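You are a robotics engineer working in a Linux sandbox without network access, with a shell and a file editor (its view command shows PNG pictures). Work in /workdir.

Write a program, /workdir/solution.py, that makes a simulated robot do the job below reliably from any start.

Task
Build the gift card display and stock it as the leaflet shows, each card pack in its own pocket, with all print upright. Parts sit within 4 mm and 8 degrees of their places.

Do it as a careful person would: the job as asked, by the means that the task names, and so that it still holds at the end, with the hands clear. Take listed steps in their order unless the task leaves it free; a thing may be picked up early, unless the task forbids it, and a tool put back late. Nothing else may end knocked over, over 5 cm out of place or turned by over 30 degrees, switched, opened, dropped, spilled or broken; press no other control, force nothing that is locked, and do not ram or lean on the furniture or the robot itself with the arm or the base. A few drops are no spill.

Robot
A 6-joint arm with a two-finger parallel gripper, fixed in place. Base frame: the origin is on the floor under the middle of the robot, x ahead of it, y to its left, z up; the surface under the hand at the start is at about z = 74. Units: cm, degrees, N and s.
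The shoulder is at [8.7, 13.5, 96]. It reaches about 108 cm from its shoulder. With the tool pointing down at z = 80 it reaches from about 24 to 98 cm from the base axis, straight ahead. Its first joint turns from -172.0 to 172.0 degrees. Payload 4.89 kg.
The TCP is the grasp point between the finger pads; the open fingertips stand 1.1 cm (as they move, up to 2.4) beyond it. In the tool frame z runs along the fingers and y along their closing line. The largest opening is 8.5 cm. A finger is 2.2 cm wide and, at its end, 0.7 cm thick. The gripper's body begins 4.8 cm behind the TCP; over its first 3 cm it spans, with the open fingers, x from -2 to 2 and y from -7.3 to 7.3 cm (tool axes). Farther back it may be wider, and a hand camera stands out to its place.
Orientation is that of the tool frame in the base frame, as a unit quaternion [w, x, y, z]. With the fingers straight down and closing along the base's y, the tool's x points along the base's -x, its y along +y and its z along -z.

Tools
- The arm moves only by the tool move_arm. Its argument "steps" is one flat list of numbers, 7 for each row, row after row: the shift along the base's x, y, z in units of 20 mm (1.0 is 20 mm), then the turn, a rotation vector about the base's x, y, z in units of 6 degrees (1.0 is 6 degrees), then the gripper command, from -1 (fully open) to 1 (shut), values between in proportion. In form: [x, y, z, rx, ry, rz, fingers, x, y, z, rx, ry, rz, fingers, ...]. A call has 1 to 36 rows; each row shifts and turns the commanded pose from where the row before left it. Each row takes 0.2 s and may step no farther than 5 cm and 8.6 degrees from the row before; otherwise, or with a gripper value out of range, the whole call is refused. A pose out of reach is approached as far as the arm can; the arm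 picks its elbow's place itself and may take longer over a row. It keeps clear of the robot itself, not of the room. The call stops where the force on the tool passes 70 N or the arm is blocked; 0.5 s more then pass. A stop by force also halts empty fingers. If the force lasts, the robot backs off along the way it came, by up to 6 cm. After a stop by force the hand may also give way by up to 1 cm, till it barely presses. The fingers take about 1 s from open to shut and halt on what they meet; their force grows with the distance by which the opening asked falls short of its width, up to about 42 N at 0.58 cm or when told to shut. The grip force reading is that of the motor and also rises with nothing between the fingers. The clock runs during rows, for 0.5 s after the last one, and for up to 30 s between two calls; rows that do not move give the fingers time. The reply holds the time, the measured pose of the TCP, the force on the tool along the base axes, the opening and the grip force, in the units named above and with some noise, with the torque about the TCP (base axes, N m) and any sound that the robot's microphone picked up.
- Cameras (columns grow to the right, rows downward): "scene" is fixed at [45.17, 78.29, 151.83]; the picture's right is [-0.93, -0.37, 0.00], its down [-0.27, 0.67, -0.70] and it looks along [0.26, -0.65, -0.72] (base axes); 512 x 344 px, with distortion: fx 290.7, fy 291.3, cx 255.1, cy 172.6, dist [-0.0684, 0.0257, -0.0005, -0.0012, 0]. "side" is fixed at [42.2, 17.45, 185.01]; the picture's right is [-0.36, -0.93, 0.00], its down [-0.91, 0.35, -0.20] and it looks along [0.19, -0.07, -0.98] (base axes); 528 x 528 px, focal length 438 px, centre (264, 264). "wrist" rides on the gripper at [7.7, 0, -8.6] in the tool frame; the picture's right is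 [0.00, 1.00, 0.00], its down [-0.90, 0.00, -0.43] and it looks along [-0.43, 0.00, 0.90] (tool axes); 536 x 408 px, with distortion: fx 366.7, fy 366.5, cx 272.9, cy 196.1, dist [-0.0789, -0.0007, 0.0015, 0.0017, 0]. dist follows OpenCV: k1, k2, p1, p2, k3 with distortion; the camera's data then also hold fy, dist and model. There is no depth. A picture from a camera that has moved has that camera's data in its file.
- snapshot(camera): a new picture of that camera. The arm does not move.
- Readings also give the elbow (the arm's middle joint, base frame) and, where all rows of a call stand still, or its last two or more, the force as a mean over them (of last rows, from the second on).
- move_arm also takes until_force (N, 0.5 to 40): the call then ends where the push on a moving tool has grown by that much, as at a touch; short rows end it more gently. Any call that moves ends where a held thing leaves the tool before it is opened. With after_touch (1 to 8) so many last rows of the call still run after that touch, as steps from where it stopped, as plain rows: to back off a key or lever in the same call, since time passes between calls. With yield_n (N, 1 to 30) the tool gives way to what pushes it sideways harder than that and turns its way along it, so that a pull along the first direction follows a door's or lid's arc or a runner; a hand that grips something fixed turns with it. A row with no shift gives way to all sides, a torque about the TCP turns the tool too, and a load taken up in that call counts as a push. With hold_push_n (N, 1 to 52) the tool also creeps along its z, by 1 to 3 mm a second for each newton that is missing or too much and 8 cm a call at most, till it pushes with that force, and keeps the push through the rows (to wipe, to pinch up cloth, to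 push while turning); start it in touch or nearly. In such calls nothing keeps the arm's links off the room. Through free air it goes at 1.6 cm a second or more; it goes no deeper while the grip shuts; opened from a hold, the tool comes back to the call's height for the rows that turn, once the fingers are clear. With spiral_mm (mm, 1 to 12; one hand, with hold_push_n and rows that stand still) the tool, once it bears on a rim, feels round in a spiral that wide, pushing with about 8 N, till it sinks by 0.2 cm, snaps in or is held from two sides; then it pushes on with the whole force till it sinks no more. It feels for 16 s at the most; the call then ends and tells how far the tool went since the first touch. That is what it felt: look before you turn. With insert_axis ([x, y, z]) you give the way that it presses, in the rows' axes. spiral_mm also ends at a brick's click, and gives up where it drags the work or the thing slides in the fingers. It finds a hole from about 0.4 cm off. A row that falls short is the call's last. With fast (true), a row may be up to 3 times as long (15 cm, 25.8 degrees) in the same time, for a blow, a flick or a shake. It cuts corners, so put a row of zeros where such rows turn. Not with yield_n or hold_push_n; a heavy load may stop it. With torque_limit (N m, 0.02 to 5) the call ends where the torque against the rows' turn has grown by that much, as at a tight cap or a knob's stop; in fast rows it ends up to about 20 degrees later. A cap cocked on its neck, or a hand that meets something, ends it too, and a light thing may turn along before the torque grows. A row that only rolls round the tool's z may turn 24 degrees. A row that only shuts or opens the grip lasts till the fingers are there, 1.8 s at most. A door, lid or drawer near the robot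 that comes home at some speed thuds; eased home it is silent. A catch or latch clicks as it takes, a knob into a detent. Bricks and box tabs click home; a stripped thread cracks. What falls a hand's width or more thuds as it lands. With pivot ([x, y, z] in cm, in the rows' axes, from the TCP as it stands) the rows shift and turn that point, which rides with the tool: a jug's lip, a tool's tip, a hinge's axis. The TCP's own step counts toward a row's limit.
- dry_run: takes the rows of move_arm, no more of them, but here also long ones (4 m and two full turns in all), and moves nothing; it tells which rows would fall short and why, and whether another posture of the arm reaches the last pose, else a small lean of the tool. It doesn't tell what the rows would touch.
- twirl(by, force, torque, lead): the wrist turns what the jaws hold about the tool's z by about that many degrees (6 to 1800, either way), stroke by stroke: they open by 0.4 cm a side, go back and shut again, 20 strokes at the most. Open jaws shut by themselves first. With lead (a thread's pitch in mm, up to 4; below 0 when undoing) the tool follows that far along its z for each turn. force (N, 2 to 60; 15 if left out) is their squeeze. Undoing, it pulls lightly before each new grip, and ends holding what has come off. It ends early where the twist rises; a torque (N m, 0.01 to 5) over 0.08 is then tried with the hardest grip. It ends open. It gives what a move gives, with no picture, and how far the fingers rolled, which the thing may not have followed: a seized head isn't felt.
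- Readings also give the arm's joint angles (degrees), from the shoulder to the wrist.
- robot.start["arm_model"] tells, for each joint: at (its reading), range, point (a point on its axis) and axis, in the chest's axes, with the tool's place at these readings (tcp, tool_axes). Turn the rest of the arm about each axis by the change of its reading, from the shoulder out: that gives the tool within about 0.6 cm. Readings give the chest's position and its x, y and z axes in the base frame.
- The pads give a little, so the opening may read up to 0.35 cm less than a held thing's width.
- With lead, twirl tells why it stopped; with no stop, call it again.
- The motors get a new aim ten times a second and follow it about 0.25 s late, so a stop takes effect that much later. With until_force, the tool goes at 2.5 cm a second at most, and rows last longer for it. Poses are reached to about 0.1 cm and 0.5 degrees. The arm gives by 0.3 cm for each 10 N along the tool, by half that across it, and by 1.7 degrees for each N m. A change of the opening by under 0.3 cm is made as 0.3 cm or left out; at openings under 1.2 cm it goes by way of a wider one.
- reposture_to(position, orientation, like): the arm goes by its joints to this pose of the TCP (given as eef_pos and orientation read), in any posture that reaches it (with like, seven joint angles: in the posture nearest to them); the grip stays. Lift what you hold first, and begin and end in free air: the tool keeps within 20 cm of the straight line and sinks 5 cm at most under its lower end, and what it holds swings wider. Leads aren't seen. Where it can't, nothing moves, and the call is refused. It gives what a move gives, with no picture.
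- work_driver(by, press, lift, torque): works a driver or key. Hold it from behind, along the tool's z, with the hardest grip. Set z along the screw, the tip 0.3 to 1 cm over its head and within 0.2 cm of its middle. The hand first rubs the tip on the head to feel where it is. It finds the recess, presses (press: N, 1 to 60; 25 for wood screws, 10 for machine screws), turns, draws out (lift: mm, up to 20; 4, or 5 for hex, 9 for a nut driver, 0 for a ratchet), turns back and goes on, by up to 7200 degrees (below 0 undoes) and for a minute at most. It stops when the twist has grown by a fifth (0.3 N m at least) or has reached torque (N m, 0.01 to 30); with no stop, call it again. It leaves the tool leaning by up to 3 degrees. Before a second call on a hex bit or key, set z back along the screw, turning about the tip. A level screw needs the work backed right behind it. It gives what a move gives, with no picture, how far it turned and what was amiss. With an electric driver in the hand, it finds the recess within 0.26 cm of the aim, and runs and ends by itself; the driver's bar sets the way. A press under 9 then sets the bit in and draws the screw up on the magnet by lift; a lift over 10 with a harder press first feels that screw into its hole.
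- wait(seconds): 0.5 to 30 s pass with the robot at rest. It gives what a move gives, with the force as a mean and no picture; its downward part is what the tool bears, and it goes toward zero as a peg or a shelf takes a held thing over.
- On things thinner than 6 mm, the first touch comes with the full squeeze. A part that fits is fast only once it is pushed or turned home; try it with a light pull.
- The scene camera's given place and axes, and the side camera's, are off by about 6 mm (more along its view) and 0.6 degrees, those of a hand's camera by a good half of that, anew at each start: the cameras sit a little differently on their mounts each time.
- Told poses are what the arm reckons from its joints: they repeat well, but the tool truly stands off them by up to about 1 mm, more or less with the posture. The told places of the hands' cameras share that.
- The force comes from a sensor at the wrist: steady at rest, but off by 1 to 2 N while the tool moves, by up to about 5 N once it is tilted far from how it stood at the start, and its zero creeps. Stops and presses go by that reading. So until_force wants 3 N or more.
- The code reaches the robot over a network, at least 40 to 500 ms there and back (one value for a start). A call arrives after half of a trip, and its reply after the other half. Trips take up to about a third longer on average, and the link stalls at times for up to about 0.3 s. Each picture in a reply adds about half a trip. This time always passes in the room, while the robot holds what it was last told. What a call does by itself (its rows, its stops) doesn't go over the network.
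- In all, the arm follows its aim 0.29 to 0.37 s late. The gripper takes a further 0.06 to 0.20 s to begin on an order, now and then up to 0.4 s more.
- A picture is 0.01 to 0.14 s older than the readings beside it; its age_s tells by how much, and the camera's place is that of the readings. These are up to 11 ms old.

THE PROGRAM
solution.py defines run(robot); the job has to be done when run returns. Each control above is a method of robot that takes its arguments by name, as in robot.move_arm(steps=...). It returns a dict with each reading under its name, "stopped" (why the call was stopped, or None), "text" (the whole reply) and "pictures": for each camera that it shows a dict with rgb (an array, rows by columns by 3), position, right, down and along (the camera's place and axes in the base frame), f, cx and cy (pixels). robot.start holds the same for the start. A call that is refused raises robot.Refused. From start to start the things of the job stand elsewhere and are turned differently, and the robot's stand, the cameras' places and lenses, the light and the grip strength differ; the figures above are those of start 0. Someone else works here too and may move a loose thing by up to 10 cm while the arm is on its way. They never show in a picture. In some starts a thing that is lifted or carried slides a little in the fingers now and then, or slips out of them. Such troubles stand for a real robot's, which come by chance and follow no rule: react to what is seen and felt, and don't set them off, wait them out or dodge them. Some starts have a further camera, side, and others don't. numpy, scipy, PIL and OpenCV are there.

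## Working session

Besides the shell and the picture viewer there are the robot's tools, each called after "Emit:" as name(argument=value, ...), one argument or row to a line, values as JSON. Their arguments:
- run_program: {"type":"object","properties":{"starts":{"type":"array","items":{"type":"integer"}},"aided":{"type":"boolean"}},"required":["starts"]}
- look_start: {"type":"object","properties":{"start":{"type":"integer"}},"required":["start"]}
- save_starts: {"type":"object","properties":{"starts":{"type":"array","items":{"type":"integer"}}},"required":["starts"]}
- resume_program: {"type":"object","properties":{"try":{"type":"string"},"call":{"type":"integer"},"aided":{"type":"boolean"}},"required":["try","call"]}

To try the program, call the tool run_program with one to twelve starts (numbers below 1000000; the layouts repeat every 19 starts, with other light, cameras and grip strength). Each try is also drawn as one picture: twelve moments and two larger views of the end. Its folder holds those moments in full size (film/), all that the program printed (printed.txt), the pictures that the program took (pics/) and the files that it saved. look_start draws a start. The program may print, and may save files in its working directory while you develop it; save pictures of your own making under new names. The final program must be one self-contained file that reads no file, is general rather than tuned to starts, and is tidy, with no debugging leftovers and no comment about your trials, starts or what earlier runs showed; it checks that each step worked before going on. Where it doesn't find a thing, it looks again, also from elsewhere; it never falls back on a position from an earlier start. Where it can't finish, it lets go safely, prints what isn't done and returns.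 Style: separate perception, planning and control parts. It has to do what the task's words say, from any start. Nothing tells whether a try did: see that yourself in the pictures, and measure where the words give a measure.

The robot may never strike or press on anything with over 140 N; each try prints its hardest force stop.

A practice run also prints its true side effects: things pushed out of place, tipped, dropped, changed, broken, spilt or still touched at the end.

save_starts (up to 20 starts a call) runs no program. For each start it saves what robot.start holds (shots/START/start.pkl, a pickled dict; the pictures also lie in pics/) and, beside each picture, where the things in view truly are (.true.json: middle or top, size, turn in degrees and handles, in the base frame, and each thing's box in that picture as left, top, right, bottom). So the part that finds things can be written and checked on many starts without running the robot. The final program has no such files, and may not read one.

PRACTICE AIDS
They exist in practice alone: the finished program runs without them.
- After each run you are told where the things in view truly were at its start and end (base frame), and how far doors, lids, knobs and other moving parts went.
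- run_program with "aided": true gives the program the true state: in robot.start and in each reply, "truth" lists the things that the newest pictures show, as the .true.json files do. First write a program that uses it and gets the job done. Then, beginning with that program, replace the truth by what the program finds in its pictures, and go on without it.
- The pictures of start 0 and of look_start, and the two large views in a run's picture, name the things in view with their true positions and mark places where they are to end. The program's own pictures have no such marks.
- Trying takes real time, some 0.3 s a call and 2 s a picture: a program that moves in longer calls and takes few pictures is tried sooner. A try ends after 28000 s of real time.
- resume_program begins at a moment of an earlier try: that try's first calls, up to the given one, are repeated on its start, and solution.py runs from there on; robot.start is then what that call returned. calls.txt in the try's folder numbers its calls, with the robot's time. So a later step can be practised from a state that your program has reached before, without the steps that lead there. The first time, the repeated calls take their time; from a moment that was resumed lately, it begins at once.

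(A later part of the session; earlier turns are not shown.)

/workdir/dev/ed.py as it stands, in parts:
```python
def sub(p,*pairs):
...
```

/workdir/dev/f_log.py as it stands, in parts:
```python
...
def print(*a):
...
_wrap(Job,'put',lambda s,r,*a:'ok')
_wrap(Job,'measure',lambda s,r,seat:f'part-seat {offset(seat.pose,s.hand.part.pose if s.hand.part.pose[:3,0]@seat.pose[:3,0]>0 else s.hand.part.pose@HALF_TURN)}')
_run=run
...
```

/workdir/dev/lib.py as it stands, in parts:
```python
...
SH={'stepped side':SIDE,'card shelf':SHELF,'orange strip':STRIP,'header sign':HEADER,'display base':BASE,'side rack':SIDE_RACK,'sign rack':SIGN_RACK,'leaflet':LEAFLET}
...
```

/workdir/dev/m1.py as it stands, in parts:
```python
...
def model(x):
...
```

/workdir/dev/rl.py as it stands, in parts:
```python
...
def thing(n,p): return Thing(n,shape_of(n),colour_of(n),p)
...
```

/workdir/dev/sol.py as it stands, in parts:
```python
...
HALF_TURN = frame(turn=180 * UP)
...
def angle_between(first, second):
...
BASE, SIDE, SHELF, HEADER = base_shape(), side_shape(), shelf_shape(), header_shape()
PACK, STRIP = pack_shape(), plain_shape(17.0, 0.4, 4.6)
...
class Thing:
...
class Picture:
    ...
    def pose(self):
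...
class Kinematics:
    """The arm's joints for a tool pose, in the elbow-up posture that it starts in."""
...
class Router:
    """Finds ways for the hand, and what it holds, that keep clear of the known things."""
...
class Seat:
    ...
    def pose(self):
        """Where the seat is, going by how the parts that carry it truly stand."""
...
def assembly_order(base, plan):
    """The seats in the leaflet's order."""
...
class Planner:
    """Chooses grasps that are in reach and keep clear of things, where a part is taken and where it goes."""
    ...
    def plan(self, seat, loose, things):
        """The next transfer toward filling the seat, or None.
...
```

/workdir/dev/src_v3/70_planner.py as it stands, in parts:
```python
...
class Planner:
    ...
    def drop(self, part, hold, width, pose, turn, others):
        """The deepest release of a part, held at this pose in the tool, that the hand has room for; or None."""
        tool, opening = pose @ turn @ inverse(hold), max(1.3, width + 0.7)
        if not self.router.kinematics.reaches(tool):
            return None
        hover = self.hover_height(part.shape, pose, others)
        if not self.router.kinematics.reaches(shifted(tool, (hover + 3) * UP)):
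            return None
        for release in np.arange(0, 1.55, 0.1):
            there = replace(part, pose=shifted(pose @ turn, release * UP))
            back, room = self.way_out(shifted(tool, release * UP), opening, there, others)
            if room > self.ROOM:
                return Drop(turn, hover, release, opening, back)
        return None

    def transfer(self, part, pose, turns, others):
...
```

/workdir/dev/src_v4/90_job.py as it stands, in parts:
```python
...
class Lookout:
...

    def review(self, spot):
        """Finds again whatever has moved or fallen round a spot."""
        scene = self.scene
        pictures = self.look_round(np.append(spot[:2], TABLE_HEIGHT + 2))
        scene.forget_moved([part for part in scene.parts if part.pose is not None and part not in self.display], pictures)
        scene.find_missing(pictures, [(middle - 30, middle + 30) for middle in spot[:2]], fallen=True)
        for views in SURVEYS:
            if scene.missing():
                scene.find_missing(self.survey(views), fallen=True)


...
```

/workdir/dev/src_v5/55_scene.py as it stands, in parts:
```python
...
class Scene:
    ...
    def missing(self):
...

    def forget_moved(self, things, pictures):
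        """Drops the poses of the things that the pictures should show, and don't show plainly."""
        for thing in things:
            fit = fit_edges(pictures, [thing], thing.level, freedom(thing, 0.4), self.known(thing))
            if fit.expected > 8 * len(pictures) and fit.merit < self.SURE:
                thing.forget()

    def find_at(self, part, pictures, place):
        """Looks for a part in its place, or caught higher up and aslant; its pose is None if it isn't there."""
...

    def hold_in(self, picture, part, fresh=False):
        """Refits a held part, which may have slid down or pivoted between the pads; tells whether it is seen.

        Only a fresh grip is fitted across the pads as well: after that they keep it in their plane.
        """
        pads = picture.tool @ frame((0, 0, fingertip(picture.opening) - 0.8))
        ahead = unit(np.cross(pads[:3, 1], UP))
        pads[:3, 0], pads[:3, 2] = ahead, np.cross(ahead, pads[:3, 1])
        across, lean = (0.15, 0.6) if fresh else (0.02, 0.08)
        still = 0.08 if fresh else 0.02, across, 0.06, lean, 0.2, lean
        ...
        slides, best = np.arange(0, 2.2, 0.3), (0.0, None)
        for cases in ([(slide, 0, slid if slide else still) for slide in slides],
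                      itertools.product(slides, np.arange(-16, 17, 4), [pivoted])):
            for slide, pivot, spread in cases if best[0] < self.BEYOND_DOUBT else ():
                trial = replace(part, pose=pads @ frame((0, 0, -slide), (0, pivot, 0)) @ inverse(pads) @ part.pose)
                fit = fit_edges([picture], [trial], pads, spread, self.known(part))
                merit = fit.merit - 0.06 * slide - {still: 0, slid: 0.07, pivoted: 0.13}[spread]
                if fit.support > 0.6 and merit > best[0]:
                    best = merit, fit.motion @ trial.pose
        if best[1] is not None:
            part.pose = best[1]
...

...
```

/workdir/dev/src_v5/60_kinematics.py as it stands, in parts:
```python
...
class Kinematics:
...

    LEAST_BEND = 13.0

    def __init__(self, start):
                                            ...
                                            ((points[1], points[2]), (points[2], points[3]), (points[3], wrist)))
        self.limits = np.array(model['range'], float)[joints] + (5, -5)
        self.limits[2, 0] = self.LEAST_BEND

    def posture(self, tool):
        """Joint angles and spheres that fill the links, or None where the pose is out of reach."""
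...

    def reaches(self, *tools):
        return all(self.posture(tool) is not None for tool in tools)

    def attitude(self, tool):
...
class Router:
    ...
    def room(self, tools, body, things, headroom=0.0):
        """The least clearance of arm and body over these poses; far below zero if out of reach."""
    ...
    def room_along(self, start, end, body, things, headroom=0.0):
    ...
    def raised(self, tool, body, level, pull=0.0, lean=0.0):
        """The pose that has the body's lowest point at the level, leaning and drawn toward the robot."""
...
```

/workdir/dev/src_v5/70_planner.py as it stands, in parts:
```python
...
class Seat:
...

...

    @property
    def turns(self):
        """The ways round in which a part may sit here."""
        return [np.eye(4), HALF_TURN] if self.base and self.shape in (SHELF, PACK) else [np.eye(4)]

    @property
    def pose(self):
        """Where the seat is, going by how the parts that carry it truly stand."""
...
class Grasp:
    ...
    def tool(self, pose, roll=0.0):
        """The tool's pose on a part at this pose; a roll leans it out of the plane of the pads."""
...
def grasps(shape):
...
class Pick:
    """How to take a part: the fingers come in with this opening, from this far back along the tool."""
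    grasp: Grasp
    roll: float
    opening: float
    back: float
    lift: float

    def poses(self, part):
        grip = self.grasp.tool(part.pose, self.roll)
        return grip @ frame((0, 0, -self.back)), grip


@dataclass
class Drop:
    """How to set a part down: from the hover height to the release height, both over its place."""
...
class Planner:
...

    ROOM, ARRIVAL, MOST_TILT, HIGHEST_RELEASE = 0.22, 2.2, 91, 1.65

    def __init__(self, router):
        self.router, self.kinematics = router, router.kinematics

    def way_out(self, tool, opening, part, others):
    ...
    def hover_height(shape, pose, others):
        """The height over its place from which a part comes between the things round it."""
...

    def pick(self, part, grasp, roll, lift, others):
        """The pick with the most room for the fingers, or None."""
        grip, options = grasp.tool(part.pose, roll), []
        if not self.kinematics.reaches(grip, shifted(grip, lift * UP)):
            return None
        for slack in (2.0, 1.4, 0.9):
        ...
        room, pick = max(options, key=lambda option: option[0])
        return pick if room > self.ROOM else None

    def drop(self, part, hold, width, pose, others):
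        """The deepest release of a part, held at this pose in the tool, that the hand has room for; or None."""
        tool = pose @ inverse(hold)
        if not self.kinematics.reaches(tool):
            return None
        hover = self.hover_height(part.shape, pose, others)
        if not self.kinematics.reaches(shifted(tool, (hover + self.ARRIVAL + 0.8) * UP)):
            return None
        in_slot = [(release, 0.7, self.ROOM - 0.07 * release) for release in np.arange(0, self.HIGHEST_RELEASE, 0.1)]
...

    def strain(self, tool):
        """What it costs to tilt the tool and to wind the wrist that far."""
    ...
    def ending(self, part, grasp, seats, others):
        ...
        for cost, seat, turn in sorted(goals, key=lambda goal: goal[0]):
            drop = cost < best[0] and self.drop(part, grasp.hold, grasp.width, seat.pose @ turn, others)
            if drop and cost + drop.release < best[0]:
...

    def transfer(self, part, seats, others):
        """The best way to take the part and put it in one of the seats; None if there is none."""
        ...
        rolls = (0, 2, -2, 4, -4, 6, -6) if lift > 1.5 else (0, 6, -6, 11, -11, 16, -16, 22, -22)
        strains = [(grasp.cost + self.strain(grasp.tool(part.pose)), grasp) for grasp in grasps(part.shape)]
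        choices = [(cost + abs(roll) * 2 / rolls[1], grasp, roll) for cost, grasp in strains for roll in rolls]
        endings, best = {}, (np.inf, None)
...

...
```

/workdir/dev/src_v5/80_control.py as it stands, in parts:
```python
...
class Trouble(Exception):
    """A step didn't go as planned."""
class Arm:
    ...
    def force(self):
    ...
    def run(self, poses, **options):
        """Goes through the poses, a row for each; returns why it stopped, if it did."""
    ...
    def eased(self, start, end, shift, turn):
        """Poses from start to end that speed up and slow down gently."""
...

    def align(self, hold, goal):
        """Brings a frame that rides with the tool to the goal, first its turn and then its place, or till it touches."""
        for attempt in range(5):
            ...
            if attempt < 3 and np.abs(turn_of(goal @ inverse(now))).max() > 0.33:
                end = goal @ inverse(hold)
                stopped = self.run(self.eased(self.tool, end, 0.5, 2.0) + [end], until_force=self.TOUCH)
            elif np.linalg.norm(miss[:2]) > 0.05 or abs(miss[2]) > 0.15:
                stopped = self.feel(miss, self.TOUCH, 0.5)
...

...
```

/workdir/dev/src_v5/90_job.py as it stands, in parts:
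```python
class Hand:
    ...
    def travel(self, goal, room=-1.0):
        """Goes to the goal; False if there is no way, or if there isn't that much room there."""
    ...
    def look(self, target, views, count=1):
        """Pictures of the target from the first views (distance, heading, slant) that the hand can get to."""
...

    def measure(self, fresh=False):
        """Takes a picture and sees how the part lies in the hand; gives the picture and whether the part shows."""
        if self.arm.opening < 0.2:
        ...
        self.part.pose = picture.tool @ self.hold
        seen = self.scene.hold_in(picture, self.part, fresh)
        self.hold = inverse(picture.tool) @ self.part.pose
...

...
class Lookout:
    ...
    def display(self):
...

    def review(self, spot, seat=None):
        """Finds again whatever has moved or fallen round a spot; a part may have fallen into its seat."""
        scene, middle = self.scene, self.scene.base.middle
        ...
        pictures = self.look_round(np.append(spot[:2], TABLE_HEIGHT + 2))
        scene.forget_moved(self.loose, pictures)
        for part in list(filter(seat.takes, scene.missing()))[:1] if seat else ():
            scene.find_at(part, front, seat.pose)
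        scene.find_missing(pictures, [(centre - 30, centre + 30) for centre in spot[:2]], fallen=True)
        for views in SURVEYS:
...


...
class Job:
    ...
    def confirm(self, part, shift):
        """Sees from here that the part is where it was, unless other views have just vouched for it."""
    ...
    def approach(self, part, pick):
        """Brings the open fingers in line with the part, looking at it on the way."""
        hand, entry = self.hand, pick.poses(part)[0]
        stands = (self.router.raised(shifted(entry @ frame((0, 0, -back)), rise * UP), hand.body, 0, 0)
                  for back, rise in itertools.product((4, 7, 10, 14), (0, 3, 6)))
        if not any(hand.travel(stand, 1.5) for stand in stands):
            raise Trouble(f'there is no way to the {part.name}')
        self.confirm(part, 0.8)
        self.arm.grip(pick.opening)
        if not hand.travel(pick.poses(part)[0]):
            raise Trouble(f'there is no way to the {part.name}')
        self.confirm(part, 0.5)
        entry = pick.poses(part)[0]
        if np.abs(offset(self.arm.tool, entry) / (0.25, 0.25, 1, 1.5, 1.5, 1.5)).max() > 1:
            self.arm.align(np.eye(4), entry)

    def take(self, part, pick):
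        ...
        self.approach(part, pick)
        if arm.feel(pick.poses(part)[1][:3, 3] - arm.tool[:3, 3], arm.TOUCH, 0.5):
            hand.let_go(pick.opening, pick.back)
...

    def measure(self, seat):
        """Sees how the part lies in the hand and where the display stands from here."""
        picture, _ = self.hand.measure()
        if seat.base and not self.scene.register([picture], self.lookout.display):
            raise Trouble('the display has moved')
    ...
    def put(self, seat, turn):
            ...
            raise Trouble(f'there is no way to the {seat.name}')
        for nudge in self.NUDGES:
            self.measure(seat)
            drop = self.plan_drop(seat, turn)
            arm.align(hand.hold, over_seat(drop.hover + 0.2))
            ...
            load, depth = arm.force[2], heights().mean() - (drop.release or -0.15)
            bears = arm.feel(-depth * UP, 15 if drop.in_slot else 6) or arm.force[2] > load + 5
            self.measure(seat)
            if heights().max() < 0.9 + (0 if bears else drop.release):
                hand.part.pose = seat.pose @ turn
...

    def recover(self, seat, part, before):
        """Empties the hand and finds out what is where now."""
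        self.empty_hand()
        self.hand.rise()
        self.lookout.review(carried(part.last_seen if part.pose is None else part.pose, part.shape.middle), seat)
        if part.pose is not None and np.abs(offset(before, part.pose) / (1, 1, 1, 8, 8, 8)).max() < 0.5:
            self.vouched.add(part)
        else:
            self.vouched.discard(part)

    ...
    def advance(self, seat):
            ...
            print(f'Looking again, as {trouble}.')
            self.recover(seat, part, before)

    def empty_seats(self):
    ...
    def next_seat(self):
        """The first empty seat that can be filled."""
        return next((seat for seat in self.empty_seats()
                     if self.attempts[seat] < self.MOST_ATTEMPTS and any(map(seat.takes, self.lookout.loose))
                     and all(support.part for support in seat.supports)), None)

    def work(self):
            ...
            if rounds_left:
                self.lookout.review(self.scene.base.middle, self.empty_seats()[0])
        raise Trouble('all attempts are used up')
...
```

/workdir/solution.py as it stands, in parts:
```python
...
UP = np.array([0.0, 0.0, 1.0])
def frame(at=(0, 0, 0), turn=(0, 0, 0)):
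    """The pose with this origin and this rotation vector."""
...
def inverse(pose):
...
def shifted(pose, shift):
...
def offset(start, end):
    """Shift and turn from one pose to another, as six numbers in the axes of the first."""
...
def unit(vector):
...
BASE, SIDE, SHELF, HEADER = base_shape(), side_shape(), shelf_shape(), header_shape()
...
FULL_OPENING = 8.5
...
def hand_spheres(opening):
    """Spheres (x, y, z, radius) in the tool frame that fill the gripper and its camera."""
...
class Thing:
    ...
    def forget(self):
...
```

```bash
cd /workdir/dev; cat > e1.py <<'E'
from ed import sub
sub('src/60_kinematics.py',
('''    LEAST_BEND = 13.0
''','''    CLEAR_OF_ITSELF = np.array([(-90, 165), (-90, 107), (11, 156), (-60, 250), (16, 146), (-172, 172)])
'''),
('''        self.limits = np.array(model['range'], float)[joints] + (5, -5)
        self.limits[2, 0] = self.LEAST_BEND
''','''        ranges = np.array(model['range'], float)[joints]
        self.limits = np.clip(self.CLEAR_OF_ITSELF, ranges[:, :1] + 3, ranges[:, 1:] - 3)
'''),
('''    def reaches(self, *tools):
        return all(self.posture(tool) is not None for tool in tools)
''','''    def reaches(self, *tools, spare=0.0):
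        """Whether the arm gets to all these poses with so many degrees to spare in each joint."""
        postures = map(self.posture, tools)
        return all(posture and np.abs(self.limits.T - posture[0]).min() >= spare for posture in postures)
'''))
sub('src/70_planner.py',
('''    """How to take a part: the fingers come in with this opening, from this far back along the tool."""
''','''    """How to take a part: the fingers come in with this opening, from this far back along the tool.

    Before that the hand stands off by a further shift to look.
    """
'''),
('''    lift: float

    def poses(self, part):
        grip = self.grasp.tool(part.pose, self.roll)
        return grip @ frame((0, 0, -self.back)), grip
''','''    lift: float
    stand_off: np.ndarray = None

    def grip(self, part):
        return self.grasp.tool(part.pose, self.roll)

    def entry(self, part):
        return self.grip(part) @ frame((0, 0, -self.back))
'''),
('''    ROOM, ARRIVAL, MOST_TILT, HIGHEST_RELEASE = 0.22, 2.2, 91, 1.65

    def __init__(self, router):
        self.router, self.kinematics = router, router.kinematics
''','''    ROOM, ARRIVAL, MOST_TILT, HIGHEST_RELEASE, SPARE = 0.22, 2.2, 91, 1.65, 3.0

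    def __init__(self, router):
        self.router, self.kinematics = router, router.kinematics
        self.failures = Counter()

    def reaches(self, *tools):
        return self.kinematics.reaches(*tools, spare=self.SPARE)
'''),
('''    def pick(self, part, grasp, roll, lift, others):
''','''    def stand_off(self, entry, opening, things):
        """The shift from the entry to a pose with room for the open hand and a free way in; None if there is none."""
        inward = unit((self.kinematics.origin - entry[:3, 3]) * (1, 1, 0))
        for pull, back, rise in itertools.product((0, 2, 5), (4, 7, 10, 14), (0, 3, 6)):
            shift = pull * inward - back * entry[:3, 2] + rise * UP
            stand = shifted(entry, shift)
            if (self.reaches(stand) and self.router.room([stand], hand_spheres(FULL_OPENING), things) > 1.5
                    and self.router.room_along(stand, entry, hand_spheres(round(opening, 1)), things) > self.ROOM):
                return shift
        return None

    def pick(self, part, grasp, roll, lift, others):
'''),
('''        if not self.kinematics.reaches(grip, shifted(grip, lift * UP)):
''','''        if not self.reaches(grip, shifted(grip, lift * UP)):
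'''),
('''        return pick if room > self.ROOM else None
''','''        if room > self.ROOM:
            pick.stand_off = self.stand_off(pick.entry(part), pick.opening, [part, *others])
        return None if pick.stand_off is None else pick
'''),
('''    def drop(self, part, hold, width, pose, others):
''','''    def drop(self, part, hold, width, pose, others, spare=0.0):
'''),
('''        if not self.kinematics.reaches(tool):
            return None
        hover = self.hover_height(part.shape, pose, others)
        if not self.kinematics.reaches(shifted(tool, (hover + self.ARRIVAL + 0.8) * UP)):
''','''        if not self.kinematics.reaches(tool, spare=spare):
            return None
        hover = self.hover_height(part.shape, pose, others)
        if not self.kinematics.reaches(shifted(tool, (hover + self.ARRIVAL + 0.8) * UP), spare=spare):
'''),
('''self.drop(part, grasp.hold, grasp.width, seat.pose @ turn, others)''','''self.drop(part, grasp.hold, grasp.width, seat.pose @ turn, others, self.SPARE)'''),
('''        strains = [(grasp.cost + self.strain(grasp.tool(part.pose)), grasp) for grasp in grasps(part.shape)]
''','''        strains = [(grasp.cost + self.strain(grasp.tool(part.pose)) + 2 * self.failures[part, grasp], grasp)
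                   for grasp in grasps(part.shape)]
'''))
sub('src/80_control.py',
('''    def align(self, hold, goal):
''','''    def creep(self, goal):
        """Goes straight to the goal, or till the tool touches; returns why it stopped, if it did."""
        return self.run(self.eased(self.tool, goal, 0.5, 2.0) + [goal], until_force=self.TOUCH)

    def align(self, hold, goal):
'''),
('''                end = goal @ inverse(hold)
                stopped = self.run(self.eased(self.tool, end, 0.5, 2.0) + [end], until_force=self.TOUCH)
''','''                stopped = self.creep(goal @ inverse(hold))
'''),
('''    def measure(self, fresh=False):
''','''    def measure(self, **known):
'''),
('''self.scene.hold_in(picture, self.part, fresh)''','''self.scene.hold_in(picture, self.part, **known)'''))
sub('src/55_scene.py',
('''    def hold_in(self, picture, part, fresh=False):
        """Refits a held part, which may have slid down or pivoted between the pads; tells whether it is seen.

        Only a fresh grip is fitted across the pads as well: after that they keep it in their plane.
        """
''','''    def hold_in(self, picture, part, fresh=False, pressed=False):
        """Refits a held part, which may have slid down between the pads; tells whether it is seen.

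        Only a fresh grip is fitted across the pads as well: after that they keep it in their plane.
        A part that has been pressed against something may have pivoted, too.
        """
'''),
('''        for cases in ([(slide, 0, slid if slide else still) for slide in slides],
                      itertools.product(slides, np.arange(-16, 17, 4), [pivoted])):
            for slide, pivot, spread in cases if best[0] < self.BEYOND_DOUBT else ():
''','''        for cases, enough in (([(slide, 0, slid if slide else still) for slide in slides], np.inf),
                              (itertools.product(slides, np.arange(-16, 17, 4), [pivoted]), self.BEYOND_DOUBT if pressed else 0.6)):
            for slide, pivot, spread in cases if best[0] < enough else ():
'''),
('''                merit = fit.merit - 0.06 * slide - {still: 0, slid: 0.07, pivoted: 0.13}[spread]
''','''                doubt = 0.06 * slide + 0.003 * abs(pivot) + {still: 0, slid: 0.07, pivoted: 0.12}[spread]
                merit = fit.merit - doubt * np.clip(30 / (fit.expected + 1), 1, 2)
'''))
sub('src/90_job.py',
('''    def review(self, spot, seat=None):
''','''    def review(self, spot):
'''),
('''        scene.forget_moved(self.loose, pictures)
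        for part in list(filter(seat.takes, scene.missing()))[:1] if seat else ():
            scene.find_at(part, front, seat.pose)
''','''        scene.forget_moved(self.loose, pictures, scene.SURE)
        scene.forget_moved(self.display[1:], front, scene.LIKELY)
        for seat in self.seats:
            if seat.part and seat.part.pose is None:
                seat.part = None
            part = next(filter(seat.takes, scene.missing()), None)
            if part and seat.ready:
                scene.find_at(part, front, seat.pose)
'''),
('''        hand, entry = self.hand, pick.poses(part)[0]
        stands = (self.router.raised(shifted(entry @ frame((0, 0, -back)), rise * UP), hand.body, 0, 0)
                  for back, rise in itertools.product((4, 7, 10, 14), (0, 3, 6)))
        if not any(hand.travel(stand, 1.5) for stand in stands):
            raise Trouble(f'there is no way to the {part.name}')
        self.confirm(part, 0.8)
        self.arm.grip(pick.opening)
        if not hand.travel(pick.poses(part)[0]):
            raise Trouble(f'there is no way to the {part.name}')
        self.confirm(part, 0.5)
        entry = pick.poses(part)[0]
        if np.abs(offset(self.arm.tool, entry) / (0.25, 0.25, 1, 1.5, 1.5, 1.5)).max() > 1:
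            self.arm.align(np.eye(4), entry)
''','''        arm, stand = self.arm, shifted(pick.entry(part), pick.stand_off)
        if not self.hand.travel(stand):
            raise Trouble(f'there is no way to the {part.name}')
        self.confirm(part, 0.8)
        arm.grip(pick.opening)
        if arm.creep(pick.entry(part)):
            arm.creep(stand)
            raise Trouble(f'the hand met something on its way to the {part.name}')
        self.confirm(part, 0.5)
        if np.abs(offset(arm.tool, pick.entry(part)) / (0.25, 0.25, 1, 1.5, 1.5, 1.5)).max() > 1:
            arm.align(np.eye(4), pick.entry(part))
'''),
('''pick.poses(part)[1][:3, 3]''','''pick.grip(part)[:3, 3]'''),
('''    def measure(self, seat):
''','''    def measure(self, seat, pressed=False):
'''),
('''        picture, _ = self.hand.measure()
''','''        picture, _ = self.hand.measure(pressed=pressed)
'''),
('''        for nudge in self.NUDGES:
            self.measure(seat)
''','''        push = (28 if hand.part.shape is SIDE else 15) if drop.in_slot else 6
        for attempt, nudge in enumerate(self.NUDGES):
            self.measure(seat, pressed=attempt > 0)
'''),
('''15 if drop.in_slot else 6) or arm.force[2] > load + 5
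            self.measure(seat)
''','''push) or arm.force[2] > load + 5
            self.measure(seat, pressed=bool(bears))
'''),
('''    def recover(self, seat, part, before):
        """Empties the hand and finds out what is where now."""
''','''    def recover(self, part, before, grasp):
        """Empties the hand and finds out what is where now; if the part is as before, its grasp gets the blame."""
'''),
('''part.shape.middle), seat)
''','''part.shape.middle))
'''),
('''            self.vouched.add(part)
''','''            self.vouched.add(part)
            self.planner.failures[part, grasp] += 1
'''),
('''self.recover(seat, part, before)''','''self.recover(part, before, transfer and transfer.pick.grasp)'''),
('''        return next((seat for seat in self.empty_seats()
                     if self.attempts[seat] < self.MOST_ATTEMPTS and any(map(seat.takes, self.lookout.loose))
                     and all(support.part for support in seat.supports)), None)
''','''        return next((seat for seat in self.lookout.seats if seat.ready and self.attempts[seat] < self.MOST_ATTEMPTS
                     and any(map(seat.takes, self.lookout.loose))), None)
'''),
('''self.lookout.review(self.scene.base.middle, self.empty_seats()[0])''','''self.lookout.review(self.scene.base.middle)'''))
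sub('src/70_planner.py',
('''    @property
    def turns(self):
''','''    @property
    def ready(self):
        return not self.part and all(support.part for support in self.supports)

    @property
    def turns(self):
'''))
sub('src/55_scene.py',
('''    def forget_moved(self, things, pictures):
        """Drops the poses of the things that the pictures should show, and don't show plainly."""
''','''    def forget_moved(self, things, pictures, merit):
        """Drops the poses of the things that the pictures should show, and don't show with this merit."""
'''),
('''fit.merit < self.SURE:
                thing.forget()''','''fit.merit < merit:
                thing.forget()'''))
sub('f_log.py',("lambda s,r,seat:f'part-seat","lambda s,r,seat,**k:f'part-seat"))
E
PYTHONPATH=. python e1.py; python build.py f_log.py; cat t15.py | head -60; python -m pyflakes ../solution.py 2>&1 | head
```

```text
2000 lines
# Monte Carlo: can the planner bring a fallen part to its seat?
from lib import *
import time,sys
rng=np.random.default_rng(int(sys.argv[2]) if len(sys.argv)>2 else 0)
want=sys.argv[1]
PLAN={(2,-1):'orange',(2,1):'blue',(1,-1):'purple',(1,1):'pink',(0,-1):'green',(0,1):'red'}
stats=Counter()
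import os
if not os.path.exists('truths.pkl'): pickle.dump([(n,[(t.name,t.pose) for t in T]) for n,c,P,T in surveys()],open('truths.pkl','wb'))
st=pickle.load(open('/workdir/shots/0/start.pkl','rb'))
for s,T in pickle.load(open('truths.pkl','rb')):
    T=[Thing(n,SH.get(n,PACK),'',p) for n,p in T]
    base=[t for t in T if t.shape is BASE]
    if not base or len(T)<15: print(s,'incomplete',len(T)); continue
    for t in T:
        if t.shape is PACK: t.colour=t.name.split()[0]
        if t.shape in(HEADER,STRIP) and t.pose[0,1]<0: t.pose=t.pose@HALF_TURN
    P=Planner(Router(Kinematics(st))); seats=assembly_order(base[0],PLAN); done=[]; out=[]
    for seat in seats:
        part=min([t for t in T if seat.takes(t) and t not in done],key=lambda t:np.linalg.norm(t.middle-P.kinematics.origin))
        if want in seat.name:
            others=[t for t in T if t is not part]; home=part.pose
            for _ in range(200):
                tilt=[(90,0,0),(-90,0,0)][rng.integers(2)]; side=-np.sign(tilt[0])
                d={PACK:rng.uniform(2,7),SHELF:rng.uniform(2,13)}.get(part.shape,rng.uniform(6,16))
                pose=part.level@frame((rng.normal(0,1.5),side*d,TABLE_HEIGHT-part.middle[2]),rng.normal(0,18)*UP)@part.shape.rest(tilt)
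                if clearance(skin_spheres(part.shape,pose),others)>0: break
            part.pose=pose; t0=time.time(); steps=[]
            for k in range(4):
                tr=P.plan([part],seat,T)
                if tr is None: steps.append(f'NONE r{np.linalg.norm((part.middle-P.kinematics.origin)[:2]):.0f} c{clearance(skin_spheres(part.shape,part.pose),others):.1f}'); break
                steps.append(f'{angle_between(tr.pick.grasp.tool(part.pose)[:3,2],-UP):.0f}'+(f'r{tr.pick.roll}' if tr.pick.roll else ''))
                part.pose=tr.seat.pose@tr.turn
                if tr.seat is seat: break
            stats['NONE' in steps[-1]]+=1; out.append('>'.join(steps))
        part.pose=seat.pose; seat.part=part; done.append(part)
    print(s,' | '.join(out),f'{time.time()-t0:.0f}s',flush=True)
print(stats)
python3.13: No module named pyflakesTraceback (most recent call last):
  File "/workdir/dev/e1.py", line 91, in <module>
    sub('src/80_control.py',
    ~~~^^^^^^^^^^^^^^^^^^^^^
    ('''    def align(self, hold, goal):
    ^^^^^^^^^^^^^^^^^^^^^^^^^^^^^^^^^^^^
    ...<12 lines>...
    '''),
    ^^^^^
    ('''self.scene.hold_in(picture, self.part, fresh)''','''self.scene.hold_in(picture, self.part, **known)'''))
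    ^^^^^^^^^^^^^^^^^^^^^^^^^^^^^^^^^^^^^^^^^^^^^^^^^^^^^^^^^^^^^^^^^^^^^^^^^^^^^^^^^^^^^^^^^^^^^^^^^^^^^^^^^^^^
  File "/workdir/dev/ed.py", line 4, in sub
    assert s.count(a)==1,(p,a,s.count(a))
           ^^^^^^^^^^^^^
AssertionError: ('/workdir/dev/src/80_control.py', '    def measure(self, fresh=False):\n', 0)
```

```bash
cd /workdir/dev; cp src_v5/*.py src/; python - <<'E'
s=open('e1.py').read()
s=s.replace("""stopped = self.creep(goal @ inverse(hold))
'''),
('''    def measure(self, fresh=False):""","""stopped = self.creep(goal @ inverse(hold))
'''))
sub('src/90_job.py',
('''    def measure(self, fresh=False):""")
open('e1.py','w').write(s)
E
PYTHONPATH=. python e1.py; python build.py f_log.py; sed -i 's/tr=P.plan(\[part\],seat,T)/tr=P.plan(seat,[part]+[t for t in T if t not in done and t.shape is not part.shape and t.shape in (PACK,SHELF)],T)/; s/                part.pose=tr.seat.pose@tr.turn/                tr.part.pose=tr.seat.pose@tr.turn/' t15.py
cat > t25.py <<'E'
# plain plans on all layouts
from lib import *
import time
PLAN={(2,-1):'orange',(2,1):'blue',(1,-1):'purple',(1,1):'pink',(0,-1):'green',(0,1):'red'}
st=pickle.load(open('/workdir/shots/0/start.pkl','rb'))
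for s,T in pickle.load(open('truths.pkl','rb')):
    T=[Thing(n,SH.get(n,PACK),'',p) for n,p in T]
    base=[t for t in T if t.shape is BASE]
    if not base or len(T)<15: print(s,'incomplete',len(T)); continue
    for t in T:
        if t.shape is PACK: t.colour=t.name.split()[0]
        if t.shape in(HEADER,STRIP) and t.pose[0,1]<0: t.pose=t.pose@HALF_TURN
    P=Planner(Router(Kinematics(st))); seats=assembly_order(base[0],PLAN); done=[]; out=[]; t0=time.time()
    for seat in seats:
        steps=[]
        for k in range(4):
            tr=P.plan(seat,[t for t in T if t not in done and t.shape in (PACK,SHELF,SIDE,HEADER,STRIP)],T)
            if tr is None: steps.append('NONE'); break
            steps.append(f'{angle_between(tr.pick.grip(tr.part)[:3,2],-UP):.0f}'+(f'r{tr.pick.roll}' if tr.pick.roll else ''))
            tr.part.pose=tr.seat.pose@tr.turn
            if tr.seat is seat: seat.part=tr.part; done.append(tr.part); break
        out.append('>'.join(steps))
    print(s,' '.join(out),f'{time.time()-t0:.0f}s',flush=True)
E
OMP_NUM_THREADS=1 python t25.py
```

```text
2013 lines
20 0 0 0 0 0 0 0 0 0 0 0 0 0 3s
21 0 6r-6 0 0 0 0 0 0 0 0 0 45 4r4 4s
22 0 0 0 0 0 0 0 0 0 0 15 0 0 6s
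23 30 45 0 0 0 0 0 0 0 0 0 0 0 3s
24 0 0 0 0 0 0 0 0 0 0 0 0 0 3s
25 0 0 0 0 0 0 0 0 0 45 0 0 0 6s
26 0 0 0 0 0 0 0 0 0 0 0 0 0 5s
27 0 0 0 0 0 0 0 0 0 0 30 0 0 6s
28 0 0 0 0 0 0 0 0 0 15 0 0 0 5s
29 0 0 0 0 0 0 0 0 0 0 0 0 0 3s
30 0 0 0 0 0 15 15 0 0 0 0 0 0 3s
31 0 30 0 0 0 0 0 0 0 0 0 15 0 4s
32 0 0 0 0 0 15 0 0 0 0 0 0 0 4s
33 0 0 0 0 0 0 0 0 0 0 0 0 0 4s
34 0 0 0 0 0 0 0 0 0 0 0 0 0 4s
35 0 0 0 0 0 0 0 0 0 0 0 15 0 4s
```

Emit:
run_program(
  starts=[59,60,61,63,65,66,68,69,70,73],
  aided=true,
)

```text
start 59: the program ran to its end; ended at 774 s after 407 calls; force stops 0; side effects: none; picture: runs/016_start59/film.png
truly, at the start (base frame, cm): stepped side middle [91.0, -24.0, 81.9], turned -105.0 degrees; stepped side middle [95.8, -25.3, 81.9], turned -105.0 degrees; card shelf middle [55.1, 30.8, 75.6], turned -150.0 degrees; card shelf middle [60.1, 8.1, 75.6], turned -103.0 degrees; card shelf middle [73.1, 33.5, 75.6], turned -73.0 degrees; green card pack middle [78.0, -11.5, 76.7], turned -151.0 degrees; red card pack middle [93.4, 16.3, 76.7], turned -113.0 degrees; purple card pack middle [59.0, -8.9, 76.7], turned 122.0 degrees; pink card pack middle [77.3, -20.3, 76.7], turned 105.0 degrees; orange card pack middle [90.2, -9.4, 76.7], turned -98.0 degrees; blue card pack middle [49.2, -27.4, 76.7], turned 98.0 degrees; orange strip middle [90.4, 39.7, 76.8], turned -86.0 degrees; header sign middle [94.7, 40.0, 79.8], turned -86.0 degrees; display base middle [77.5, 7.0, 75.3], turned -90.0 degrees
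truly, at the end (base frame, cm): stepped side middle [78.3, 17.1, 82.1], turned 0.0 degrees; stepped side middle [78.3, -3.1, 82.1], turned 0.0 degrees; card shelf middle [77.6, 6.9, 82.0], turned 90.0 degrees; card shelf middle [72.8, 6.9, 78.8], turned 90.0 degrees; card shelf middle [82.4, 7.0, 85.2], turned 90.0 degrees; green card pack middle [72.8, 11.8, 81.1], turned -90.0 degrees; red card pack middle [72.8, 2.0, 81.1], turned -90.0 degrees; purple card pack middle [77.6, 11.6, 84.3], turned -90.0 degrees; pink card pack middle [77.6, 2.1, 84.3], turned -90.0 degrees; orange card pack middle [82.4, 11.9, 87.5], turned 90.0 degrees; blue card pack middle [82.5, 2.2, 87.5], turned -90.0 degrees; orange strip middle [69.1, 6.9, 77.0], turned -90.0 degrees; header sign middle [85.1, 6.8, 91.5], turned -90.0 degrees; display base middle [77.5, 7.0, 75.3], turned -90.0 degrees
1 troubles; The display is built and stocked.

start 60: the program ran to its end; ended at 650 s after 360 calls; force stops 0; side effects: none; picture: runs/016_start60/film.png
truly, at the start (base frame, cm): stepped side middle [70.6, -42.4, 81.9], turned -73.0 degrees; stepped side middle [75.4, -40.9, 81.9], turned -73.0 degrees; card shelf middle [40.2, 16.3, 75.6], turned -98.0 degrees; card shelf middle [55.0, 16.0, 75.6], turned -125.0 degrees; card shelf middle [66.0, 20.5, 75.6], turned -89.0 degrees; green card pack middle [62.3, -30.9, 76.7], turned 123.0 degrees; red card pack middle [91.2, -35.7, 76.7], turned 79.0 degrees; purple card pack middle [76.6, -21.3, 76.7], turned 78.0 degrees; pink card pack middle [32.9, -36.6, 76.7], turned 136.0 degrees; orange card pack middle [53.1, -34.6, 76.7], turned 3.0 degrees; blue card pack middle [60.9, -53.2, 76.7], turned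 -28.0 degrees; orange strip middle [73.2, 18.6, 76.8], turned -73.0 degrees; header sign middle [77.3, 19.9, 79.8], turned -73.0 degrees; side rack middle [73.0, -41.6, 75.0], turned -73.0 degrees
truly, at the end (base frame, cm): stepped side middle [63.3, 2.1, 82.1], turned 0.0 degrees; stepped side middle [63.3, -18.1, 82.1], turned 0.0 degrees; card shelf middle [57.8, -8.1, 78.8], turned 90.0 degrees; card shelf middle [62.5, -8.0, 82.0], turned 90.0 degrees; card shelf middle [67.4, -8.0, 85.2], turned 90.0 degrees; green card pack middle [57.7, -3.3, 81.1], turned -90.0 degrees; red card pack middle [57.8, -13.0, 81.1], turned 89.0 degrees; purple card pack middle [62.5, -3.2, 84.3], turned -90.0 degrees; pink card pack middle [62.5, -12.9, 84.3], turned -90.0 degrees; orange card pack middle [67.5, -3.3, 87.5], turned 90.0 degrees; blue card pack middle [67.3, -12.9, 87.5], turned 90.0 degrees; orange strip middle [54.1, -8.0, 77.0], turned -90.0 degrees; header sign middle [70.1, -8.0, 91.5], turned -90.0 degrees; display base middle [62.5, -8.0, 75.3], turned -90.0 degrees
0 troubles; The display is built and stocked.

start 61: the program ran to its end; ended at 1183 s after 544 calls; force stops 0; side effects: none; picture: runs/016_start61/film.png
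truly, at the start (base frame, cm): stepped side middle [90.9, -39.3, 81.9], turned -84.0 degrees; stepped side middle [95.9, -38.7, 81.9], turned -84.0 degrees; card shelf middle [56.9, 24.2, 75.6], turned 67.0 degrees; card shelf middle [73.0, 25.3, 75.6], turned 92.0 degrees; card shelf middle [82.8, 17.5, 75.6], turned -93.0 degrees; green card pack middle [56.0, -29.0, 76.7], turned 98.0 degrees; red card pack middle [73.9, -37.5, 76.7], turned 4.0 degrees; purple card pack middle [94.1, -10.6, 76.7], turned -16.0 degrees; pink card pack middle [76.6, -51.8, 76.7], turned -107.0 degrees; orange card pack middle [71.6, -27.9, 76.7], turned -128.0 degrees; blue card pack middle [61.0, -42.1, 76.7], turned -4.0 degrees; orange strip middle [90.2, 19.9, 76.8], turned -96.0 degrees; header sign middle [94.5, 19.4, 79.8], turned -96.0 degrees
truly, at the end (base frame, cm): stepped side middle [78.3, 2.1, 82.1], turned 0.0 degrees; stepped side middle [78.3, -18.1, 82.1], turned 0.0 degrees; card shelf middle [72.8, -8.1, 78.8], turned 90.0 degrees; card shelf middle [77.6, -8.0, 82.0], turned -90.0 degrees; card shelf middle [82.3, -8.1, 85.2], turned 90.0 degrees; green card pack middle [72.8, -3.4, 81.1], turned -90.0 degrees; red card pack middle [72.8, -13.1, 81.1], turned -90.0 degrees; purple card pack middle [77.5, -3.3, 84.3], turned 90.0 degrees; pink card pack middle [77.5, -12.9, 84.3], turned -90.0 degrees; orange card pack middle [82.4, -3.3, 87.5], turned -90.0 degrees; blue card pack middle [82.3, -12.9, 87.5], turned -90.0 degrees; orange strip middle [69.1, -8.0, 77.0], turned -90.0 degrees; header sign middle [85.0, -8.1, 91.5], turned -90.0 degrees; display base middle [77.5, -8.0, 75.3], turned -90.0 degrees
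5 troubles; The display is built and stocked.

start 63: the program ran to its end; ended at 796 s after 340 calls; force stops 0; side effects: none; picture: runs/016_start63/film.png
truly, at the start (base frame, cm): stepped side middle [75.0, -34.3, 81.9], turned -98.0 degrees; stepped side middle [79.9, -34.9, 81.9], turned -98.0 degrees; card shelf middle [57.7, 26.0, 75.6], turned 93.0 degrees; card shelf middle [66.1, 17.7, 75.6], turned -89.0 degrees; card shelf middle [71.7, 20.6, 75.6], turned -90.0 degrees; green card pack middle [89.8, -48.3, 76.7], turned -141.0 degrees; red card pack middle [72.3, -53.9, 76.7], turned -169.0 degrees; purple card pack middle [46.9, -0.7, 76.7], turned -137.0 degrees; pink card pack middle [38.8, -18.5, 76.7], turned 17.0 degrees; orange card pack middle [63.1, -37.7, 76.7], turned -15.0 degrees; blue card pack middle [52.5, -38.1, 76.7], turned -166.0 degrees; orange strip middle [79.1, 19.3, 76.8], turned -78.0 degrees; header sign middle [83.3, 20.2, 79.8], turned -78.0 degrees
truly, at the end (base frame, cm): stepped side middle [68.3, 2.1, 82.1], turned 0.0 degrees; stepped side middle [68.3, -18.1, 82.1], turned 0.0 degrees; card shelf middle [62.8, -7.9, 78.8], turned 90.0 degrees; card shelf middle [67.6, -8.1, 82.0], turned -90.0 degrees; card shelf middle [72.4, -7.9, 85.2], turned 90.0 degrees; green card pack middle [62.8, -3.0, 81.1], turned 90.0 degrees; red card pack middle [62.8, -12.6, 81.1], turned 90.0 degrees; purple card pack middle [67.6, -3.2, 84.3], turned 90.0 degrees; pink card pack middle [67.6, -12.9, 84.3], turned -90.0 degrees; orange card pack middle [72.4, -3.1, 87.5], turned -90.0 degrees; blue card pack middle [72.4, -12.7, 87.5], turned 90.0 degrees; orange strip middle [59.1, -8.0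, 77.0], turned -90.0 degrees; header sign middle [74.9, -8.0, 91.5], turned -90.0 degrees; display base middle [67.5, -8.0, 75.3], turned -90.0 degrees; leaflet middle [93.9, -15.0, 87.3], turned -90.0 degrees; side rack middle [77.5, -34.6, 75.0], turned -98.0 degrees
0 troubles; The display is built and stocked.

start 65: the program ran to its end; ended at 745 s after 376 calls; force stops 0; side effects: none; picture: runs/016_start65/film.png
truly, at the start (base frame, cm): stepped side middle [67.0, -38.8, 81.9], turned -97.0 degrees; stepped side middle [72.0, -39.4, 81.9], turned -97.0 degrees; card shelf middle [38.0, 9.1, 75.6], turned 73.0 degrees; card shelf middle [53.2, 23.5, 75.6], turned -89.0 degrees; card shelf middle [58.6, 24.2, 75.6], turned 87.0 degrees; green card pack middle [60.6, -45.9, 76.7], turned -70.0 degrees; red card pack middle [87.7, -33.9, 76.7], turned -8.0 degrees; purple card pack middle [56.6, -27.3, 76.7], turned 4.0 degrees; pink card pack middle [58.4, -34.0, 76.7], turned 23.0 degrees; orange card pack middle [44.0, -43.4, 76.7], turned -29.0 degrees; blue card pack middle [35.2, -19.9, 76.7], turned 63.0 degrees; orange strip middle [71.2, 24.4, 76.8], turned -95.0 degrees; header sign middle [75.5, 24.0, 79.8], turned -95.0 degrees; display base middle [57.5, -8.0, 75.3], turned -90.0 degrees; sign rack middle [73.4, 24.2, 75.0], turned -95.0 degrees; leaflet middle [90.1, -9.2, 87.3], turned -87.0 degrees
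truly, at the end (base frame, cm): stepped side middle [58.3, 2.1, 82.1], turned 0.0 degrees; stepped side middle [58.3, -18.1, 82.1], turned 0.0 degrees; card shelf middle [52.8, -8.1, 78.8], turned -90.0 degrees; card shelf middle [57.6, -8.1, 82.0], turned -90.0 degrees; card shelf middle [62.4, -8.1, 85.2], turned -90.0 degrees; green card pack middle [52.8, -3.3, 81.1], turned -90.0 degrees; red card pack middle [52.8, -13.0, 81.1], turned 90.0 degrees; purple card pack middle [57.5, -3.3, 84.3], turned -90.0 degrees; pink card pack middle [57.6, -12.9, 84.3], turned -90.0 degrees; orange card pack middle [62.4, -3.3, 87.5], turned 90.0 degrees; blue card pack middle [62.4, -12.9, 87.5], turned -90.0 degrees; orange strip middle [49.1, -8.0, 77.0], turned -90.0 degrees; header sign middle [65.1, -8.0, 91.5], turned -90.0 degrees; display base middle [57.5, -8.0, 75.3], turned -90.0 degrees
0 troubles; The display is built and stocked.

start 66: the program ran to its end; ended at 711 s after 373 calls; force stops 0; side effects: none; picture: runs/016_start66/film.png
truly, at the start (base frame, cm): stepped side middle [86.3, -27.2, 81.9], turned -126.0 degrees; stepped side middle [90.4, -30.2, 81.9], turned -126.0 degrees; card shelf middle [61.4, 34.7, 75.6], turned -119.0 degrees; card shelf middle [74.1, 31.3, 75.6], turned -94.0 degrees; card shelf middle [53.1, 12.5, 75.6], turned 171.0 degrees; green card pack middle [86.9, -47.2, 76.7], turned -142.0 degrees; red card pack middle [56.9, -32.4, 76.7], turned -173.0 degrees; purple card pack middle [92.1, -13.0, 76.7], turned -113.0 degrees; pink card pack middle [59.9, -23.8, 76.7], turned 146.0 degrees; orange card pack middle [95.4, 0.1, 76.7], turned -77.0 degrees; blue card pack middle [69.3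, -34.6, 76.7], turned 172.0 degrees; orange strip middle [82.5, 24.5, 76.8], turned -97.0 degrees; header sign middle [86.8, 23.9, 79.8], turned -97.0 degrees; display base middle [77.5, -3.0, 75.3], turned -90.0 degrees; sign rack middle [84.8, 24.2, 75.0], turned -97.0 degrees
truly, at the end (base frame, cm): stepped side middle [78.3, 7.1, 82.1], turned 0.0 degrees; stepped side middle [78.3, -13.1, 82.1], turned 0.0 degrees; card shelf middle [77.6, -2.9, 82.0], turned -90.0 degrees; card shelf middle [82.4, -3.0, 85.2], turned 90.0 degrees; card shelf middle [72.8, -3.1, 78.8], turned 90.0 degrees; green card pack middle [72.7, 1.8, 81.1], turned 90.0 degrees; red card pack middle [72.8, -7.8, 81.1], turned 90.0 degrees; purple card pack middle [77.7, 1.9, 84.3], turned -90.0 degrees; pink card pack middle [77.6, -7.7, 84.3], turned 90.0 degrees; orange card pack middle [82.4, 1.8, 87.5], turned 90.0 degrees; blue card pack middle [82.3, -7.8, 87.5], turned 90.0 degrees; orange strip middle [69.1, -3.1, 77.0], turned -90.0 degrees; header sign middle [85.1, -3.1, 91.5], turned -90.0 degrees; display base middle [77.5, -3.0, 75.3], turned -90.0 degrees; sign rack middle [84.8, 24.2, 75.0], turned -97.0 degrees; side rack middle [88.3, -28.7, 75.0], turned -126.0 degrees
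1 troubles; The display is built and stocked.

start 68: the program ran to its end; ended at 746 s after 407 calls; force stops 0; side effects: none; picture: runs/016_start68/film.png
truly, at the start (base frame, cm): stepped side middle [75.7, -30.2, 81.9], turned -115.0 degrees; stepped side middle [80.3, -32.3, 81.9], turned -115.0 degrees; card shelf middle [47.2, 3.8, 75.6], turned 100.0 degrees; card shelf middle [59.2, 26.5, 75.6], turned -102.0 degrees; card shelf middle [68.3, 30.1, 75.6], turned -83.0 degrees; green card pack middle [68.5, -33.7, 76.7], turned 97.0 degrees; red card pack middle [59.1, -38.0, 76.7], turned -166.0 degrees; purple card pack middle [54.1, -21.0, 76.7], turned 0.0 degrees; pink card pack middle [41.7, -31.0, 76.7], turned 52.0 degrees; orange card pack middle [93.9, -32.6, 76.7], turned 35.0 degrees; blue card pack middle [68.8, -19.5, 76.7], turned 12.0 degrees; orange strip middle [79.0, 26.9, 76.8], turned -76.0 degrees; header sign middle [83.2, 27.9, 79.8], turned -76.0 degrees
truly, at the end (base frame, cm): stepped side middle [68.2, 7.1, 82.1], turned 0.0 degrees; stepped side middle [68.2, -13.1, 82.1], turned 0.0 degrees; card shelf middle [62.7, -3.0, 78.8], turned -90.0 degrees; card shelf middle [67.5, -2.9, 82.0], turned -90.0 degrees; card shelf middle [72.3, -3.1, 85.2], turned -90.0 degrees; green card pack middle [62.7, 1.8, 81.1], turned -90.0 degrees; red card pack middle [62.7, -7.9, 81.1], turned -90.0 degrees; purple card pack middle [67.5, 1.9, 84.3], turned 90.0 degrees; pink card pack middle [67.4, -7.9, 84.3], turned 90.0 degrees; orange card pack middle [72.3, 1.7, 87.5], turned 90.0 degrees; blue card pack middle [72.3, -8.0, 87.5], turned 90.0 degrees; orange strip middle [59.1, -3.0, 77.0],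 turned -90.0 degrees; header sign middle [75.0, -3.0, 91.5], turned -90.0 degrees; display base middle [67.5, -3.0, 75.3], turned -90.0 degrees
3 troubles; The display is built and stocked.

start 69: the program ran to its end; ended at 664 s after 341 calls; force stops 0; side effects: none; picture: runs/016_start69/film.png
truly, at the start (base frame, cm): stepped side middle [89.7, -25.4, 81.9], turned -94.0 degrees; stepped side middle [94.6, -25.7, 81.9], turned -94.0 degrees; card shelf middle [55.8, 19.3, 75.6], turned -70.0 degrees; card shelf middle [72.6, 28.7, 75.6], turned -84.0 degrees; card shelf middle [81.6, 30.9, 75.6], turned -88.0 degrees; green card pack middle [73.3, -29.3, 76.7], turned -40.0 degrees; red card pack middle [55.3, -35.1, 76.7], turned -72.0 degrees; purple card pack middle [93.9, -8.0, 76.7], turned 64.0 degrees; pink card pack middle [65.8, -30.2, 76.7], turned -97.0 degrees; orange card pack middle [76.1, -22.4, 76.7], turned -177.0 degrees; blue card pack middle [56.6, -16.9, 76.7], turned 19.0 degrees; orange strip middle [89.6, 33.6, 76.8], turned -89.0 degrees; header sign middle [94.0, 33.7, 79.8], turned -89.0 degrees
truly, at the end (base frame, cm): stepped side middle [78.3, 12.1, 82.1], turned 0.0 degrees; stepped side middle [78.3, -8.1, 82.1], turned 0.0 degrees; card shelf middle [72.8, 1.9, 78.8], turned -90.0 degrees; card shelf middle [77.6, 2.0, 82.0], turned 90.0 degrees; card shelf middle [82.4, 2.0, 85.2], turned 90.0 degrees; green card pack middle [72.8, 6.6, 81.1], turned 90.0 degrees; red card pack middle [72.7, -3.0, 81.1], turned 90.0 degrees; purple card pack middle [77.5, 6.8, 84.3], turned 90.0 degrees; pink card pack middle [77.5, -2.8, 84.3], turned -90.0 degrees; orange card pack middle [82.3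, 6.8, 87.5], turned -90.0 degrees; blue card pack middle [82.4, -2.9, 87.5], turned 90.0 degrees; orange strip middle [69.1, 2.0, 77.0], turned -90.0 degrees; header sign middle [85.0, 1.9, 91.5], turned -90.0 degrees; display base middle [77.5, 2.0, 75.3], turned -90.0 degrees
0 troubles; The display is built and stocked.

start 70: the program ran to its end; ended at 932 s after 398 calls; force stops 0; side effects: none; picture: runs/016_start70/film.png
truly, at the start (base frame, cm): stepped side middle [86.4, -21.1, 81.9], turned -94.0 degrees; stepped side middle [91.3, -21.5, 81.9], turned -94.0 degrees; card shelf middle [54.4, 31.4, 75.6], turned -156.0 degrees; card shelf middle [69.5, 45.5, 75.6], turned -85.0 degrees; card shelf middle [77.2, 36.1, 75.6], turned -84.0 degrees; green card pack middle [77.4, -18.0, 76.7], turned -106.0 degrees; red card pack middle [49.5, 0.5, 76.7], turned -95.0 degrees; purple card pack middle [59.7, 1.5, 76.7], turned 98.0 degrees; pink card pack middle [77.8, -10.4, 76.7], turned 179.0 degrees; orange card pack middle [93.2, -36.6, 76.7], turned -141.0 degrees; blue card pack middle [70.1, -25.7, 76.7], turned -15.0 degrees; orange strip middle [88.2, 35.9, 76.8], turned -101.0 degrees; header sign middle [92.4, 35.1, 79.8], turned -101.0 degrees
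truly, at the end (base frame, cm): stepped side middle [78.3, 17.1, 82.1], turned 0.0 degrees; stepped side middle [78.3, -3.1, 82.1], turned 0.0 degrees; card shelf middle [72.8, 6.9, 78.8], turned 90.0 degrees; card shelf middle [77.6, 7.0, 82.0], turned -90.0 degrees; card shelf middle [82.4, 7.0, 85.2], turned -90.0 degrees; green card pack middle [72.8, 11.8, 81.1], turned 90.0 degrees; red card pack middle [72.8, 2.0, 81.1], turned -90.0 degrees; purple card pack middle [77.6, 11.8, 84.3], turned 90.0 degrees; pink card pack middle [77.6, 2.1, 84.3], turned -90.0 degrees; orange card pack middle [82.4, 11.9, 87.5], turned 90.0 degrees; blue card pack middle [82.3, 2.1, 87.5], turned 90.0 degrees; orange strip middle [69.1, 7.0, 77.0], turned -90.0 degrees; header sign middle [84.9, 6.9, 91.5], turned -90.0 degrees; display base middle [77.5, 7.0, 75.3], turned -90.0 degrees
3 troubles; The display is built and stocked.

start 73: the program ran to its end; ended at 859 s after 448 calls; force stops 0; side effects: none; picture: runs/016_start73/film.png
truly, at the start (base frame, cm): stepped side middle [80.8, -22.7, 81.9], turned -103.0 degrees; stepped side middle [85.7, -23.8, 81.9], turned -103.0 degrees; card shelf middle [62.4, 48.0, 75.6], turned 111.0 degrees; card shelf middle [58.2, 23.1, 75.6], turned -90.0 degrees; card shelf middle [75.9, 33.2, 75.6], turned 84.0 degrees; green card pack middle [64.3, -25.6, 76.7], turned 78.0 degrees; red card pack middle [55.6, -10.9, 76.7], turned 99.0 degrees; purple card pack middle [47.3, -13.0, 76.7], turned 163.0 degrees; pink card pack middle [72.1, -32.1, 76.7], turned -52.0 degrees; orange card pack middle [86.2, 5.8, 76.7], turned -77.0 degrees; blue card pack middle [72.1, -12.6, 76.7], turned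 59.0 degrees; orange strip middle [87.1, 39.0, 76.8], turned -88.0 degrees; header sign middle [91.4, 39.1, 79.8], turned -88.0 degrees; display base middle [72.5, 7.0, 75.3], turned -90.0 degrees
truly, at the end (base frame, cm): stepped side middle [73.3, 17.1, 82.1], turned 0.0 degrees; stepped side middle [73.3, -3.1, 82.1], turned 0.0 degrees; card shelf middle [72.6, 7.1, 82.0], turned -90.0 degrees; card shelf middle [67.8, 6.9, 78.8], turned -90.0 degrees; card shelf middle [77.4, 6.9, 85.2], turned -90.0 degrees; green card pack middle [67.8, 11.8, 81.1], turned -90.0 degrees; red card pack middle [67.8, 2.1, 81.1], turned -90.0 degrees; purple card pack middle [72.6, 11.9, 84.3], turned 89.0 degrees; pink card pack middle [72.6, 2.3, 84.3], turned -90.0 degrees; orange card pack middle [77.4, 11.8, 87.5], turned -90.0 degrees; blue card pack middle [77.4, 2.1, 87.5], turned -90.0 degrees; orange strip middle [64.1, 6.9, 77.0], turned -90.0 degrees; header sign middle [80.1, 7.1, 91.5], turned -90.0 degrees; display base middle [72.5, 7.0, 75.3], turned -90.0 degrees
2 troubles; The display is built and stocked.
```

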